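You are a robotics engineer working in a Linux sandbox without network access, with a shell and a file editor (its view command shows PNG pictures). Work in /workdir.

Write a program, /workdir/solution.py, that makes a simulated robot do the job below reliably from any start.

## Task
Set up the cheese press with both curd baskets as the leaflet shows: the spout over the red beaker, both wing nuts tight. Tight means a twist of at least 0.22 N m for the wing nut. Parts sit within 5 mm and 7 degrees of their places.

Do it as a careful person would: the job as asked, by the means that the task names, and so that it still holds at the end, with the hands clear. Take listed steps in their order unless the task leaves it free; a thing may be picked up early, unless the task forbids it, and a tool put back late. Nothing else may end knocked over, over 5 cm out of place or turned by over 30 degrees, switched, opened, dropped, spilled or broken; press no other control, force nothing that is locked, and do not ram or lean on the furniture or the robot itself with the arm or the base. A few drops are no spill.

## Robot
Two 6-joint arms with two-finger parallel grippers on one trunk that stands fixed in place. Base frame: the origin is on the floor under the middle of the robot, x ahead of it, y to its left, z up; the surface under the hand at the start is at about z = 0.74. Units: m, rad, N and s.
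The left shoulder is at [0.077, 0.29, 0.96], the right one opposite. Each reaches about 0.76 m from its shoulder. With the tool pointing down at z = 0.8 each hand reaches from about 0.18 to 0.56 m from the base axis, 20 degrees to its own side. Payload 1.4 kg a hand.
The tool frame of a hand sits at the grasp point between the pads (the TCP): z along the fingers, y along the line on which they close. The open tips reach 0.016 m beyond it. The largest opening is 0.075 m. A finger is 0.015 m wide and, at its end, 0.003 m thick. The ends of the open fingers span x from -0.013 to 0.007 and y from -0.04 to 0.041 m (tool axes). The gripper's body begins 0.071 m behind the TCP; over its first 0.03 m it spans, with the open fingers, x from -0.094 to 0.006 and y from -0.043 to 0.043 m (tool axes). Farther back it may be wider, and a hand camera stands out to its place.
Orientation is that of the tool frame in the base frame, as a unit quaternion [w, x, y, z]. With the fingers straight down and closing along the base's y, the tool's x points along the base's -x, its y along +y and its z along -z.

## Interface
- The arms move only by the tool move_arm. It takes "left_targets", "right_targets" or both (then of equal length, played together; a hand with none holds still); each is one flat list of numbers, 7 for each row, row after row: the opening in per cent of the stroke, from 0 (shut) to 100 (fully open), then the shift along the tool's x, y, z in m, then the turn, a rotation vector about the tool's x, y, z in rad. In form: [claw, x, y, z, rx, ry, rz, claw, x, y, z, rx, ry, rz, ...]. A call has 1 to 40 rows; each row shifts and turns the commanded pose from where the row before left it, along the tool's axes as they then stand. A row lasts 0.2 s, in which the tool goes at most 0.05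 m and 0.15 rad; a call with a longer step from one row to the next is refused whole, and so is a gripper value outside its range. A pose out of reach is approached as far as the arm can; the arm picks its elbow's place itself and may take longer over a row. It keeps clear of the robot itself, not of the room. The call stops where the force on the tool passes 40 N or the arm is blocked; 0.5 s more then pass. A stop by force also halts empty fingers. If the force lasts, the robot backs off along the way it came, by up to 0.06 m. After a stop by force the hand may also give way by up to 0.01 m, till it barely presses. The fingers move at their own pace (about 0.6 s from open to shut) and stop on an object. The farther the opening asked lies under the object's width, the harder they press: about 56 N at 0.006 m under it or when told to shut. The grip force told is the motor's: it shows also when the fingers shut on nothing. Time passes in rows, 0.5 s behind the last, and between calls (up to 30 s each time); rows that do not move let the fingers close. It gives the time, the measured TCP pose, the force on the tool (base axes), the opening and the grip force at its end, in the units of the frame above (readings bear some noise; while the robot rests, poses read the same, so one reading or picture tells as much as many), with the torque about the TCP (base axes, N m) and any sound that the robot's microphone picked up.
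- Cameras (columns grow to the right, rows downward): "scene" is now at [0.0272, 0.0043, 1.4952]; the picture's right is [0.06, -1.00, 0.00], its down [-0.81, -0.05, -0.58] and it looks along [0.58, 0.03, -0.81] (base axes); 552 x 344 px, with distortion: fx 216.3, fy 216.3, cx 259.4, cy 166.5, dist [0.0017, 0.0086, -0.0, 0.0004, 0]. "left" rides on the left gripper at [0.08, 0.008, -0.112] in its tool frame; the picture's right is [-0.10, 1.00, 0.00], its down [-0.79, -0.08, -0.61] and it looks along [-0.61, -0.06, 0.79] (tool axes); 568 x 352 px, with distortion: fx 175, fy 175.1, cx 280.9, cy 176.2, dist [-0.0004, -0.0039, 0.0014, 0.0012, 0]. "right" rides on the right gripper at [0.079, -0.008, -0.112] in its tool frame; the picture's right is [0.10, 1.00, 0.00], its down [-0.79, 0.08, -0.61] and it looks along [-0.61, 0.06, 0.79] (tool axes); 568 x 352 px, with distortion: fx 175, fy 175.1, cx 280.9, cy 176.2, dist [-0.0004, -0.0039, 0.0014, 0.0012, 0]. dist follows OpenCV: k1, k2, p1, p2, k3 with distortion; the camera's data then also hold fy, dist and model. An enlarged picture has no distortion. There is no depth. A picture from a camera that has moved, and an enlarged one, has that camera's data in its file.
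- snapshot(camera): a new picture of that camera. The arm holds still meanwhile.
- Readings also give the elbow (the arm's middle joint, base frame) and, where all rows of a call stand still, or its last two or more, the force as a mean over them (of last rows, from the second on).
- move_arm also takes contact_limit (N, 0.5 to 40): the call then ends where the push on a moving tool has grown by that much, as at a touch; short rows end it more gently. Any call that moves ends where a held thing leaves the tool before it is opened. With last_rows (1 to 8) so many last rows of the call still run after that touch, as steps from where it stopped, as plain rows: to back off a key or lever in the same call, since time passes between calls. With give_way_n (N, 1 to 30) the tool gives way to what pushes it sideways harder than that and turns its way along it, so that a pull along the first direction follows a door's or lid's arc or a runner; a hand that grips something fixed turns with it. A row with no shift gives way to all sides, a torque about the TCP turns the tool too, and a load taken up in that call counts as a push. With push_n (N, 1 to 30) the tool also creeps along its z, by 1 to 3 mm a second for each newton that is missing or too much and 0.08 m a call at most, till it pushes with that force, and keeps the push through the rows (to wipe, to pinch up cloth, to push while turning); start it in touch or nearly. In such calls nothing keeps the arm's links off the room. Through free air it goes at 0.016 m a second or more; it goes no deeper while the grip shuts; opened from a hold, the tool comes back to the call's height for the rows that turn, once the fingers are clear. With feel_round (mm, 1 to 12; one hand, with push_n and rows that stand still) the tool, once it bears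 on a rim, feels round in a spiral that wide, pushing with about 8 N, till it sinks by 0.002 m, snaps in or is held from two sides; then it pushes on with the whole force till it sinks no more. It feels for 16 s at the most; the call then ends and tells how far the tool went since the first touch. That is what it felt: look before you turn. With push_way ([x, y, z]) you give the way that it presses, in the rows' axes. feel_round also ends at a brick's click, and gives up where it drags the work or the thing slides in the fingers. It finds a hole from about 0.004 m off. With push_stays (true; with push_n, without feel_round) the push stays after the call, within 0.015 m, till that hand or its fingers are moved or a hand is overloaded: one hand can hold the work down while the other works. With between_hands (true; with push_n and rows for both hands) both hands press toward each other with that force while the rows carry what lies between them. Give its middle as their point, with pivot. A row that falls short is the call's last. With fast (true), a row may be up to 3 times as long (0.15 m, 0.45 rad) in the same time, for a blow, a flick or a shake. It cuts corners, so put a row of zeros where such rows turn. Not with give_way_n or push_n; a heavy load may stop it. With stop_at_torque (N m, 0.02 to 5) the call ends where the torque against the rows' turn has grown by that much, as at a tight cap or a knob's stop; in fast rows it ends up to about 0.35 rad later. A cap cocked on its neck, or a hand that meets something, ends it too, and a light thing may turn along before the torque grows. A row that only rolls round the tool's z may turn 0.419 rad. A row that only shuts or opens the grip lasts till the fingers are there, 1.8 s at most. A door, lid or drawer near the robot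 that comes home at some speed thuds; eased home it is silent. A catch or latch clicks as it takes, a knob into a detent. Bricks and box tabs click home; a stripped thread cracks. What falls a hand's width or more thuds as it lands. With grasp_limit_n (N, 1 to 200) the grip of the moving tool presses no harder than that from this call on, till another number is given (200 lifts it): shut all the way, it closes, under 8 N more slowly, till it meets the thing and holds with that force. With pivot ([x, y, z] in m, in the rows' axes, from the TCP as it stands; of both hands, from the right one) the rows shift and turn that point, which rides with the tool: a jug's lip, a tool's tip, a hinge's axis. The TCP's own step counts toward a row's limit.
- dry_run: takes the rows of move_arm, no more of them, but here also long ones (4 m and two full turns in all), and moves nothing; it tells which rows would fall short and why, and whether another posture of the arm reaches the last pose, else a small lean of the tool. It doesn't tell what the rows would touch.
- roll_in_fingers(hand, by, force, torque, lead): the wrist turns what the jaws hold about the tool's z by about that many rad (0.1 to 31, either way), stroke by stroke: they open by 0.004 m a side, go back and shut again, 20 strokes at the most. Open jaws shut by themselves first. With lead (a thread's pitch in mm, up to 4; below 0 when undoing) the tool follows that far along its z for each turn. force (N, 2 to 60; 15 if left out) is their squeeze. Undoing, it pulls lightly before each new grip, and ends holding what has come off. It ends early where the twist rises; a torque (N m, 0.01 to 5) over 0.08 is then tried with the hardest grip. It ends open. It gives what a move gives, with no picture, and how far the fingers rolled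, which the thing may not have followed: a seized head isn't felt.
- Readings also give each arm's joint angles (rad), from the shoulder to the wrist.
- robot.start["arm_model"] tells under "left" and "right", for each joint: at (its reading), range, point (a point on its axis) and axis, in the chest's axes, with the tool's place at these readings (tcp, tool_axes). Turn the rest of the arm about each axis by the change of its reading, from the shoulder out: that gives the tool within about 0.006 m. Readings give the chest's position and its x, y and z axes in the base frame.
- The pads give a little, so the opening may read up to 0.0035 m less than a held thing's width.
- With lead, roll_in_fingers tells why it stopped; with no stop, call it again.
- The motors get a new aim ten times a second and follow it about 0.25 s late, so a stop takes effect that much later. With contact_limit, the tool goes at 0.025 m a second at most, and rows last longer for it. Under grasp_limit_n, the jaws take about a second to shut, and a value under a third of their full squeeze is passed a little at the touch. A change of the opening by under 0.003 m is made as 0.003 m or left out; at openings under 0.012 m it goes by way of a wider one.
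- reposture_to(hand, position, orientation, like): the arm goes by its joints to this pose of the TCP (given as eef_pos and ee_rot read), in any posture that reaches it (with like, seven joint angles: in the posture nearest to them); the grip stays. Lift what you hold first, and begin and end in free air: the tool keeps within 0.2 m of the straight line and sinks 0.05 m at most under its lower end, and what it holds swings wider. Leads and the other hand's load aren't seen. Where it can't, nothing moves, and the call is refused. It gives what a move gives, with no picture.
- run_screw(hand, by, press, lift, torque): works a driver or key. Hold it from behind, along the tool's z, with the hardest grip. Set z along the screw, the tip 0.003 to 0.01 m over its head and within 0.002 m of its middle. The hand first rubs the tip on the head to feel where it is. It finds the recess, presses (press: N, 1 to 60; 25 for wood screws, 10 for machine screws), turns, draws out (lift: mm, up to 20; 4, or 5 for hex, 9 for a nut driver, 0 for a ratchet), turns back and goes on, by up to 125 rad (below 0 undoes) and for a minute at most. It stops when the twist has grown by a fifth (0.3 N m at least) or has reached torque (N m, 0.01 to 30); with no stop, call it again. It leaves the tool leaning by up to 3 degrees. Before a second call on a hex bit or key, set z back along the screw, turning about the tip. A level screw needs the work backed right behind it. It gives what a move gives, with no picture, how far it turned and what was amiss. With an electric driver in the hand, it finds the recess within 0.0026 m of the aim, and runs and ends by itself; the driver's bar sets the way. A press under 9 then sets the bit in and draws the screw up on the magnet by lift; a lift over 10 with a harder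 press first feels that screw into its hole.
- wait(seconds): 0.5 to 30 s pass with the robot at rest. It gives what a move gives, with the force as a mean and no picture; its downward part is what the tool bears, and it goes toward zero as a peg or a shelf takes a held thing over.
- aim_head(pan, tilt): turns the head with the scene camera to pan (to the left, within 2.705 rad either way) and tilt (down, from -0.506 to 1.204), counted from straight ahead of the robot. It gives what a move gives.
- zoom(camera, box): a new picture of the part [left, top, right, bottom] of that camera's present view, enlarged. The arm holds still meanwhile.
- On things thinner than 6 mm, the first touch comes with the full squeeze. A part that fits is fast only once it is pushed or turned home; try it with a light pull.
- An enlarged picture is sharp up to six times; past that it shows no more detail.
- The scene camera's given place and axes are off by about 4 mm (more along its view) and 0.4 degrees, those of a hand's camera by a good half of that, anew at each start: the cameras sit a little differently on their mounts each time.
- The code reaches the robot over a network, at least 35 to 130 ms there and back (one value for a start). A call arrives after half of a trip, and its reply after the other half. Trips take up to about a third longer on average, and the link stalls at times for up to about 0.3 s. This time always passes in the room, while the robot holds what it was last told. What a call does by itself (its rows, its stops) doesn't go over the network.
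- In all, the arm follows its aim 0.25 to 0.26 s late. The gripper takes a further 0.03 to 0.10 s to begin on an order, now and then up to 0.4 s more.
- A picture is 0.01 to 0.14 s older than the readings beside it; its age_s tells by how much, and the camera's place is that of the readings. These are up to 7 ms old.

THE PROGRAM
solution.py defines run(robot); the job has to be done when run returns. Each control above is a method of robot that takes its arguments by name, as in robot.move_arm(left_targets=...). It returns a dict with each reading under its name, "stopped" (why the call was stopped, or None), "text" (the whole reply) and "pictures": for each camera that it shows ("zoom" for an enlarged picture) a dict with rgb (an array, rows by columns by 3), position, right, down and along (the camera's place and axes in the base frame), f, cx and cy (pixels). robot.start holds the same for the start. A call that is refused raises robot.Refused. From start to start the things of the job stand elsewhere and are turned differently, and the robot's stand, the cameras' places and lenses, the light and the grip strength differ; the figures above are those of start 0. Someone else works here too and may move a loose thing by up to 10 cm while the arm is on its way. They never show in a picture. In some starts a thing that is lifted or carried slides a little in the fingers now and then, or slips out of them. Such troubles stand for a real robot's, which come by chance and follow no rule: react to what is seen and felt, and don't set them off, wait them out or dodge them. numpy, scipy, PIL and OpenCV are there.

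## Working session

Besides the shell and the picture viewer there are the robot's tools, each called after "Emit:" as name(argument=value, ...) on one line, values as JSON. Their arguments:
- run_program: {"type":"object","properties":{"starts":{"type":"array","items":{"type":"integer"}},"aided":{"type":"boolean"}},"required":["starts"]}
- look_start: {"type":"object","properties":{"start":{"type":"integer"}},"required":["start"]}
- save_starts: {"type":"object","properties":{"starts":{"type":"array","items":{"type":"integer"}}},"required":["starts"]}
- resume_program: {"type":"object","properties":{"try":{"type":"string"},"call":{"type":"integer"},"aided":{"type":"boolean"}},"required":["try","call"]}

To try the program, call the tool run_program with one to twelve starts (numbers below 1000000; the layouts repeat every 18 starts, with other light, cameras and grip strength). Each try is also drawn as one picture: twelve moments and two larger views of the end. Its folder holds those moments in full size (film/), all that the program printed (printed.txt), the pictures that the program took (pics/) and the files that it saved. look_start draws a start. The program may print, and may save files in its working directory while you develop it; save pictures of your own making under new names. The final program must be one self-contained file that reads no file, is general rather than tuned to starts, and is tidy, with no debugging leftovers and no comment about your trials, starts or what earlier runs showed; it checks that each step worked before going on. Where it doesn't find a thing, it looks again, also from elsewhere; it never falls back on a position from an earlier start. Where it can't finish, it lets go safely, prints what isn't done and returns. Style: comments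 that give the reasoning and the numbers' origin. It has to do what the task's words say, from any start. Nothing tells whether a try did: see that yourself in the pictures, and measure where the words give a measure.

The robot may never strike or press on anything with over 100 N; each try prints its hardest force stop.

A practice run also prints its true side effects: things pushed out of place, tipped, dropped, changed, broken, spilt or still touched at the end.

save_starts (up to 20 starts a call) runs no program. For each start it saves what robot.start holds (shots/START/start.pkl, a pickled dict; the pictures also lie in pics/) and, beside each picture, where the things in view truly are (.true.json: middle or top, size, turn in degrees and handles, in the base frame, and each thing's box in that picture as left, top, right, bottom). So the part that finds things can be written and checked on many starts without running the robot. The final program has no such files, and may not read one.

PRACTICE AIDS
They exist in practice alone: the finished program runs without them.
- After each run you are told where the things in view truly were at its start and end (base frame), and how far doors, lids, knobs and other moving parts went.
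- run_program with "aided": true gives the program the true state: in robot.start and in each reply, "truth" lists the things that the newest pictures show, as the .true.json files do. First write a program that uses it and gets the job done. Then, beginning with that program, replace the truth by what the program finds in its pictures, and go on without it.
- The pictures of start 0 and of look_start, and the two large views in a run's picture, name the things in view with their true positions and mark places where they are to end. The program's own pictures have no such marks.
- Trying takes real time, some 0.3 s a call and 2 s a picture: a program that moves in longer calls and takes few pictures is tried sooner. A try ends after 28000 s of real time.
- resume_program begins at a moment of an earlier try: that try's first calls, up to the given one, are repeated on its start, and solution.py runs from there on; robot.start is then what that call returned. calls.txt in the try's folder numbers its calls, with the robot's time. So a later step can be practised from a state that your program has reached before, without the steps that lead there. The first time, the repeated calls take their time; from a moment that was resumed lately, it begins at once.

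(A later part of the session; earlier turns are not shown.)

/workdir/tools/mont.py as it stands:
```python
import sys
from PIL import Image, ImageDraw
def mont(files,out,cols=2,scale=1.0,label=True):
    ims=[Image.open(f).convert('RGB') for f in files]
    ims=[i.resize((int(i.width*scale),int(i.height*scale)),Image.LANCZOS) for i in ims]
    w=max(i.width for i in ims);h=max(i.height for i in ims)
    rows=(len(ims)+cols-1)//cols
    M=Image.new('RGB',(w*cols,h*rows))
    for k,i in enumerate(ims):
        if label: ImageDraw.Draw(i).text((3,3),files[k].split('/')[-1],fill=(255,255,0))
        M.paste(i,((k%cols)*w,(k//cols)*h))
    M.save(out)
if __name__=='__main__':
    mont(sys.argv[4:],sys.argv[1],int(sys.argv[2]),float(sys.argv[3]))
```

```bash
cd /workdir && grep -n "def work" -A95 solution.py; sed -n 2900,2930p runs/062_start165/calls.txt | cut -c1-220
```

```text
2428:    def work(self):
2429-        self.unfold()
2430-        self.insist(self.get_ready)
2431-        # The far nut comes first, as the hand passes close over the near rod to turn it.
2432-        self.nuts.sort(key=lambda seat: -seat.pose()[0, 3])
2433-        for seat in self.seats[:-2]:
2434-            for nut in self.all(NUT):
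2435-                self.insist(self.make_way, nut)
2436-            if seat is self.bar:
2437-                self.insist(self.draw_near, self.press.pose()[:3, 3].copy())
2438-            self.insist(self.fill, seat)
2439-            self.undone.pop(0)
2440-        # Each nut is run down before the next is tightened, so that the bar comes down level.
2441-        self.insist(self.screw, self.nuts[0], False)
2442-        self.undone.pop(0)
2443-        self.insist(self.screw, self.nuts[1], True)
2444-        self.undone.pop(0)
2445-        for seat in 3 * self.nuts:
2446-            if self.insist(self.screw, seat, True) < 60 * DEG:
2447-                break
2448-        self.undone.pop(0)
2449-        self.inspect()
2450-
2451-    def inspect(self):
2452-        """A last look at the beaker and the spout; the stack itself is clamped by now."""
2453-        self.clear_hands()
2454-        for seat in self.seats[:2]:
2455-            seat.part.loosen(seat.part.rests(1, 1))
2456-            score, seat.slack = self.look(self.scene, [seat.part])[0], 5 * MM
2457-            if score is not None and score < FOUND or not seat.holds(seat.part):
2458-                self.undone.append(f'the {seat.model.name} is not seen in its place')
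2459-
2460-    def get_ready(self):
2461-        self.look(self.scene, [self.table])
2462-        self.search(self.scene, 3)
2463-        if self.press in self.missing:
2464-            raise Trouble('the press is not found')
2465-        for arm in self.arms:
2466-            self.calibrate(arm)
2467-        self.survey()
2468-        self.ground = np.array([thing.pose()[:3, 3] for thing in self.things
2469-                                if thing.model not in (CHASSIS, LEAFLET)])
2470-
2471-    def fill(self, seat):
2472-        """Brings a part to the seat, by way of the table where one grasp will not do."""
2473-        taken = [other.part for other in self.seats if other is not seat]
2474-        for _ in range(7):
2475-            parts = [part for part in self.all(seat.model) if part not in taken]
2476-            there = [part for part in parts if part.parent is self.press]
2477-            if there and seat.holds(there[0]):
2478-                seat.part = there[0]
2479-                return
2480-            if there:   # each new grasp may shift what is below, so less is asked of the next try
2481-                seat.slack = max(seat.slack, min(seat.slack + 1.2 * MM, 4.7 * MM))
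2482-            # The part last handled goes first, as it may have fallen onto another.
2483-            last = [part for part in parts if part is self.suspect]
2484-            self.move(*self.plan(there or last or parts, seat))
2485-        raise Trouble(f'the {seat.model.name} does not stay in its place')
2486-
2487-    def pull(self):
2488-        """The arm that is to draw the press nearer, and the shift: none if both rods are near."""
2489-        ways = [min([(arm, (arm.foot - seat.pose())[:3, 3] * [1, 1, 0]) for arm in self.arms],
2490-                    key=lambda way: length(way[1])) for seat in self.nuts]
2491-        arm, way = max(ways, key=lambda way: length(way[1]))
2492-        return arm, way / length(way) * PULL * (length(way) > REACH)
2493-
2494-    def make_way(self, nut):
2495-        """Sets a nut aside if the finished stack would shut it in."""
2496-        for ghost in self.ghosts:
2497-            ghost.local = shift(self.pull()[1]) @ self.press.pose()
2498-        with self.imagining(self.ghosts):
2499-            shut_in = Station(self, nut, nut.level()).least() > 2 * HAND_OVER
2500-        if shut_in and (self.station(nut).least() < np.inf or self.way_out(nut)):
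2501-            self.move(*self.plan([nut], self.nuts[0], self.ghosts))
2502-
2503-    def draw_near(self, origin):
2504-        """Pulls the press nearer by a rod, held so low that it slides and does not tip."""
2505-        arm, pull = self.pull()
2506-        if not pull.any() or length(self.press.pose()[:3, 3] - origin) > PULL / 4:
2507-            return
2508-        grips = shift([(x * MM, 0, z * MM) for x in (-ROD_X, ROD_X) for z in (75, 90, 105)])
2509-        tools = (self.press.pose() @ grips[:, None, None]
2510-                 @ spin(Z, np.arange(0, 360, 10) * DEG)[:, None]
2511-                 @ spin(Y, np.array([-60, -67, -74]) * DEG) @ DOWN @ rise(-5 * MM))
2512-        tools = tools.reshape(-1, 4, 4)
2513-        costs = sum(hand_costs(self, arm, poses, 0.03, ignore, 0) for poses, ignore in (
2514-            (tools, None), (tools @ rise(-0.04), None), (shift(pull) @ tools, self.press)))
2515-        if costs.min() == np.inf:
2516-            return
2517-        grip = inverse(self.press.pose()) @ tools[costs.argmin()]
2518-        self.park(self.other(arm))
2519-        arm.opening = 0.03
2520-        self.travel(arm, self.press.pose() @ grip @ rise(-0.04))
2521-        if not self.sees(arm.camera, self.press):
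2522-            raise Trouble('the press is not where it was')
2523-        arm.settle(self.press.pose() @ grip, within=1 * MM)
2900 3006.9 s move_arm
2901 3007.7 s move_arm
2902 3008.5 s move_arm
2903 3009.3 s move_arm
2904 3010.1 s move_arm
2905 3010.8 s move_arm
2906 3011.6 s move_arm
2907 3012.8 s move_arm
2908 3015.2 s move_arm
2909 3016.0 s reposture_to
2910 3016.0 s zoom
2911 3017.8 s move_arm
2912 3018.6 s move_arm
2913 3019.9 s move_arm
2914 3020.7 s move_arm
2915 3021.5 s move_arm
2916 3022.5 s move_arm
2917 3023.3 s move_arm
2918 3024.1 s move_arm
2919 3025.0 s move_arm
2920 3025.8 s move_arm
2921 3026.9 s move_arm
2922 3029.1 s move_arm
2923 3030.1 s reposture_to
2924 3030.1 s zoom
2925 3031.8 s move_arm
2926 3032.5 s move_arm
2927 3033.9 s move_arm
2928 3034.7 s move_arm
2929 3035.5 s move_arm
2930 3036.2 s move_arm
```

```bash
cd /workdir && grep zoom runs/062_start165/calls.txt | awk '$2>1300 {printf "%s:%d ", $1,$2}'; echo; ls runs/062_start165/pics | tail -5; sed -n 1,30p tools/pics.py; grep -n "^TIGHT" -B3 -A2 solution.py
```

```text
1167:1307 1178:1322 1188:1335 1199:1349 1209:1362 1220:1376 1240:1395 1264:1417 1284:1436 1309:1460 1330:1480 1355:1504 1357:1505 1376:1522 1380:1528 1385:1532 1420:1564 1451:1592 1498:1633 1515:1650 1530:1664 1543:1679 1545:1681 1576:1708 1578:1710 1594:1725 1610:1740 1626:1756 1642:1771 1659:1789 1684:1812 1701:1828 1716:1843 1731:1857 1746:1872 1761:1887 1778:1904 1792:1918 1808:1933 1823:1947 1843:1967 1868:1990 1883:2004 1897:2018 1912:2032 1927:2047 1945:2065 1961:2082 1979:2101 1998:2118 2013:2133 2029:2148 2043:2162 2058:2177 2073:2194 2097:2215 2112:2230 2127:2245 2142:2259 2144:2260 2158:2274 2174:2291 2189:2307 2212:2329 2226:2343 2240:2357 2255:2371 2270:2386 2286:2401 2299:2415 2315:2430 2329:2444 2344:2459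 2359:2473 2361:2475 2377:2491 2401:2513 2417:2529 2433:2544 2448:2560 2462:2574 2480:2592 2505:2615 2520:2630 2534:2643 2548:2657 2562:2671 2577:2686 2592:2702 2619:2730 2620:2730 2621:2731 2623:2735 2625:2736 2626:2737 2628:2740 2632:2743 2648:2759 2650:2760 2663:2775 2684:2794 2699:2809 2713:2823 2727:2837 2741:2851 2755:2865 2770:2880 2784:2895 2786:2896 2788:2897 2809:2917 2811:2918 2813:2920 2828:2935 2842:2949 2844:2950 2858:2964 2872:2978 2887:2994 2910:3016 2924:3030 2939:3044 2941:3045 2943:3047 2958:3061 2960:3062 2962:3064 2977:3078 2991:3092 3008:3109 3023:3125 3046:3144 3059:3155 3063:3162 3067:3165 3080:3177 3085:3186 
969_zoom.png
984_zoom.json
984_zoom.png
996_zoom.json
996_zoom.png
"""pics.py RUN first last -> picture files of those calls (by order of zoom/snapshot calls)"""
import sys,glob
d='/workdir/runs/'+sys.argv[1]
calls=[int(l.split()[0]) for l in open(d+'/calls.txt') if l.split()[-1] in('zoom','snapshot')]
fs=[f for f in sorted(glob.glob(d+'/pics/*.png'),key=lambda f:int(f.split('/')[-1].split('_')[0])) if not f.split('/')[-1].startswith('000')]
m=dict(zip(calls,fs));print(len(calls),len(fs),file=sys.stderr)
print(*[m[min(m,key=lambda c:abs(c-int(a)))] for a in sys.argv[2:]])
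1695-NOTCH = 5 * DEG     # a swing is planned in such steps
1696-# The twist (N m) beyond that of free running at which the nut is tight.  It is about twice what
1697-# the task asks, as the motors tell it only roughly; the press turns on the table at about 1.
1698:TIGHT = 0.42
1699-
1700-
```

```bash
cd /workdir && python tools/mont.py view/x.png 4 0.6 $(python tools/pics.py 062_start165 1385 1498 1610 1761 1927 2112 2286 2462 2592 2741 2910 3046)
```

```text
425 425
```

View /workdir/view/x.png

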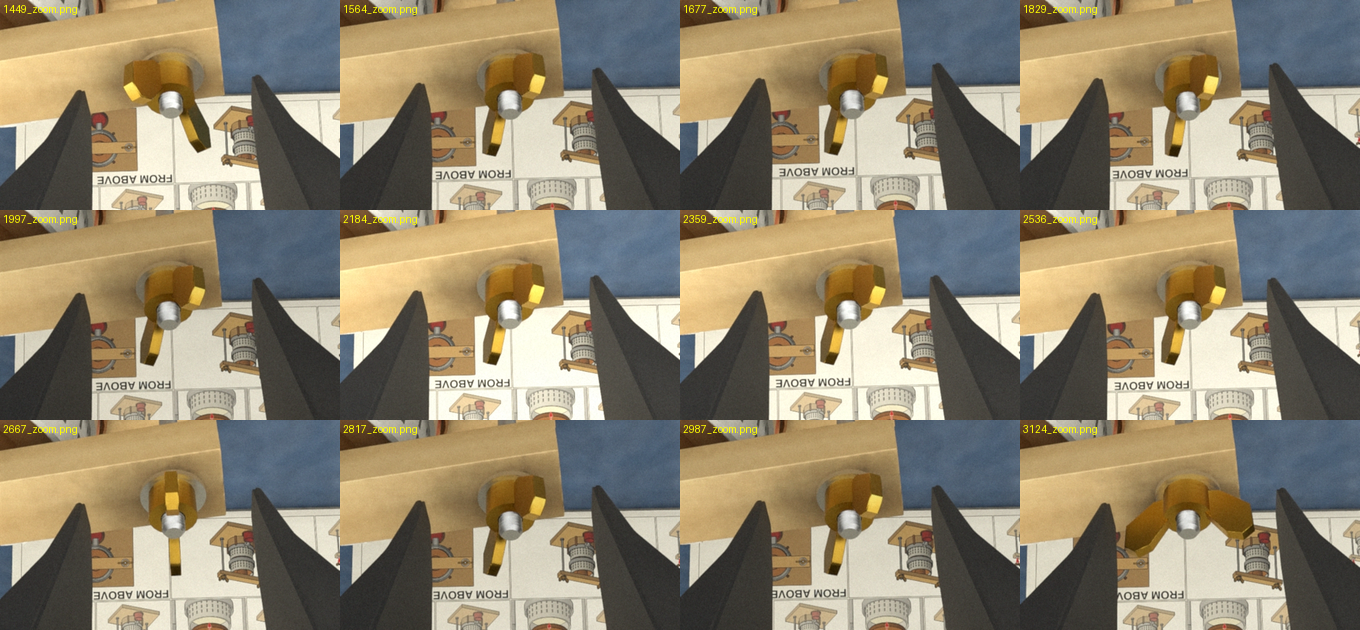

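```bash
cd /workdir && python tools/mont.py view/x.png 4 0.6 $(python tools/pics.py 062_start165 2962 2977 2991 3008 3023 3046 3059 3063 3067 3080 3085); python tools/mont.py view/y.png 4 0.6 $(python tools/pics.py 062_start165 1385 1420 1451 1498 1515 1530 1545 1578 2619 2632 2648 2663); for d in runs/062_*; do echo $d $(wc -l < $d/calls.txt) $(tail -1 $d/calls.txt); done; grep -n "def insist" -A40 solution.py
```

```text
runs/062_start163 1542 1542 1686.6 s zoom
runs/062_start164 1690 1690 1767.6 s zoom
runs/062_start165 3085 3085 3186.6 s zoom
runs/062_start166 1566 1566 1719.4 s zoom
runs/062_start167 1594 1594 1817.8 s zoom
runs/062_start168 1786 1786 2009.2 s zoom
runs/062_start169 1747 1747 1910.2 s zoom
runs/062_start170 1507 1507 1620.8 s zoom
runs/062_start171 1615 1615 1799.2 s zoom
runs/062_start173 1582 1582 1727.6 s zoom
runs/062_start175 2065 2065 2217.3 s zoom
runs/062_start190 1658 1658 1775.7 s zoom
2417:    def insist(self, step, *arguments):
2418-        """Does a step; after a trouble it sorts things out and begins that step anew."""
2419-        for self.troubles in range(10):
2420-            try:
2421-                if self.troubles:
2422-                    self.recover()
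2423-                return step(*arguments)
2424-            except (Trouble, self.robot.Refused, np.linalg.LinAlgError) as trouble:
2425-                print(f'Trouble: {trouble}.')
2426-        raise Trouble('ten tries have failed')
2427-
2428-    def work(self):
2429-        self.unfold()
2430-        self.insist(self.get_ready)
2431-        # The far nut comes first, as the hand passes close over the near rod to turn it.
2432-        self.nuts.sort(key=lambda seat: -seat.pose()[0, 3])
2433-        for seat in self.seats[:-2]:
2434-            for nut in self.all(NUT):
2435-                self.insist(self.make_way, nut)
2436-            if seat is self.bar:
2437-                self.insist(self.draw_near, self.press.pose()[:3, 3].copy())
2438-            self.insist(self.fill, seat)
2439-            self.undone.pop(0)
2440-        # Each nut is run down before the next is tightened, so that the bar comes down level.
2441-        self.insist(self.screw, self.nuts[0], False)
2442-        self.undone.pop(0)
2443-        self.insist(self.screw, self.nuts[1], True)
2444-        self.undone.pop(0)
2445-        for seat in 3 * self.nuts:
2446-            if self.insist(self.screw, seat, True) < 60 * DEG:
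2447-                break
2448-        self.undone.pop(0)
2449-        self.inspect()
2450-
2451-    def inspect(self):
2452-        """A last look at the beaker and the spout; the stack itself is clamped by now."""
2453-        self.clear_hands()
2454-        for seat in self.seats[:2]:
2455-            seat.part.loosen(seat.part.rests(1, 1))
2456-            score, seat.slack = self.look(self.scene, [seat.part])[0], 5 * MM
2457-            if score is not None and score < FOUND or not seat.holds(seat.part):
425 425
```

View /workdir/view/x.png

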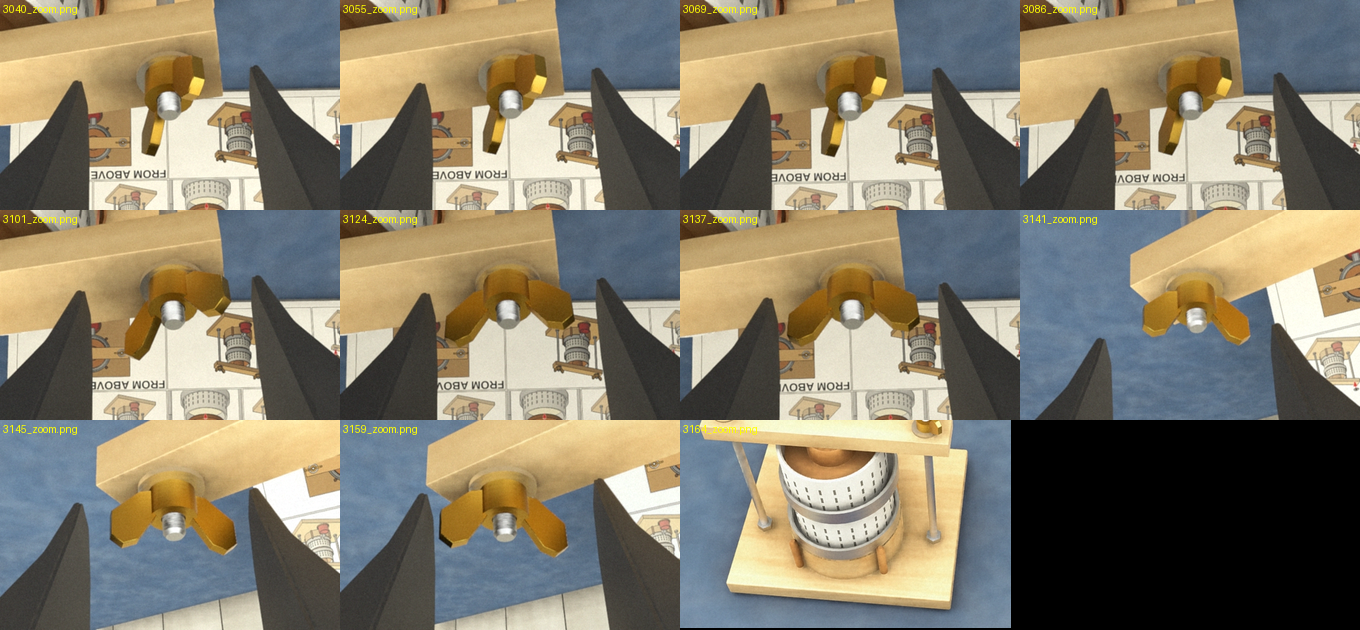

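View /workdir/view/y.png

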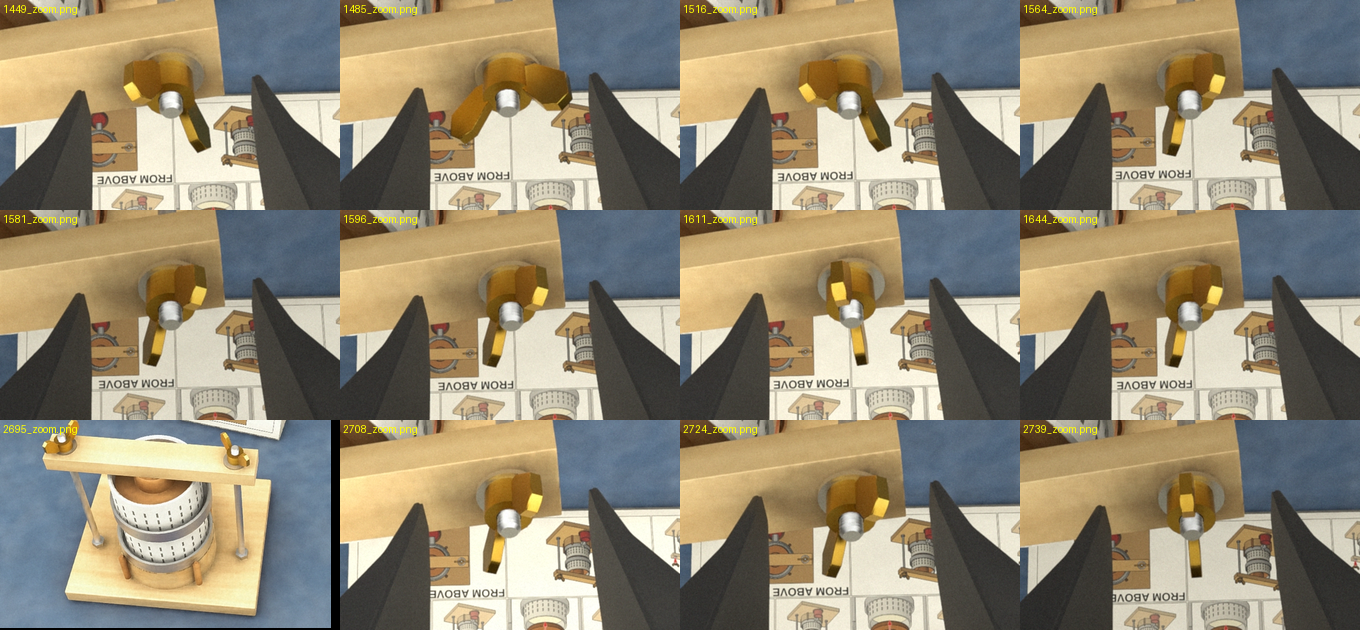

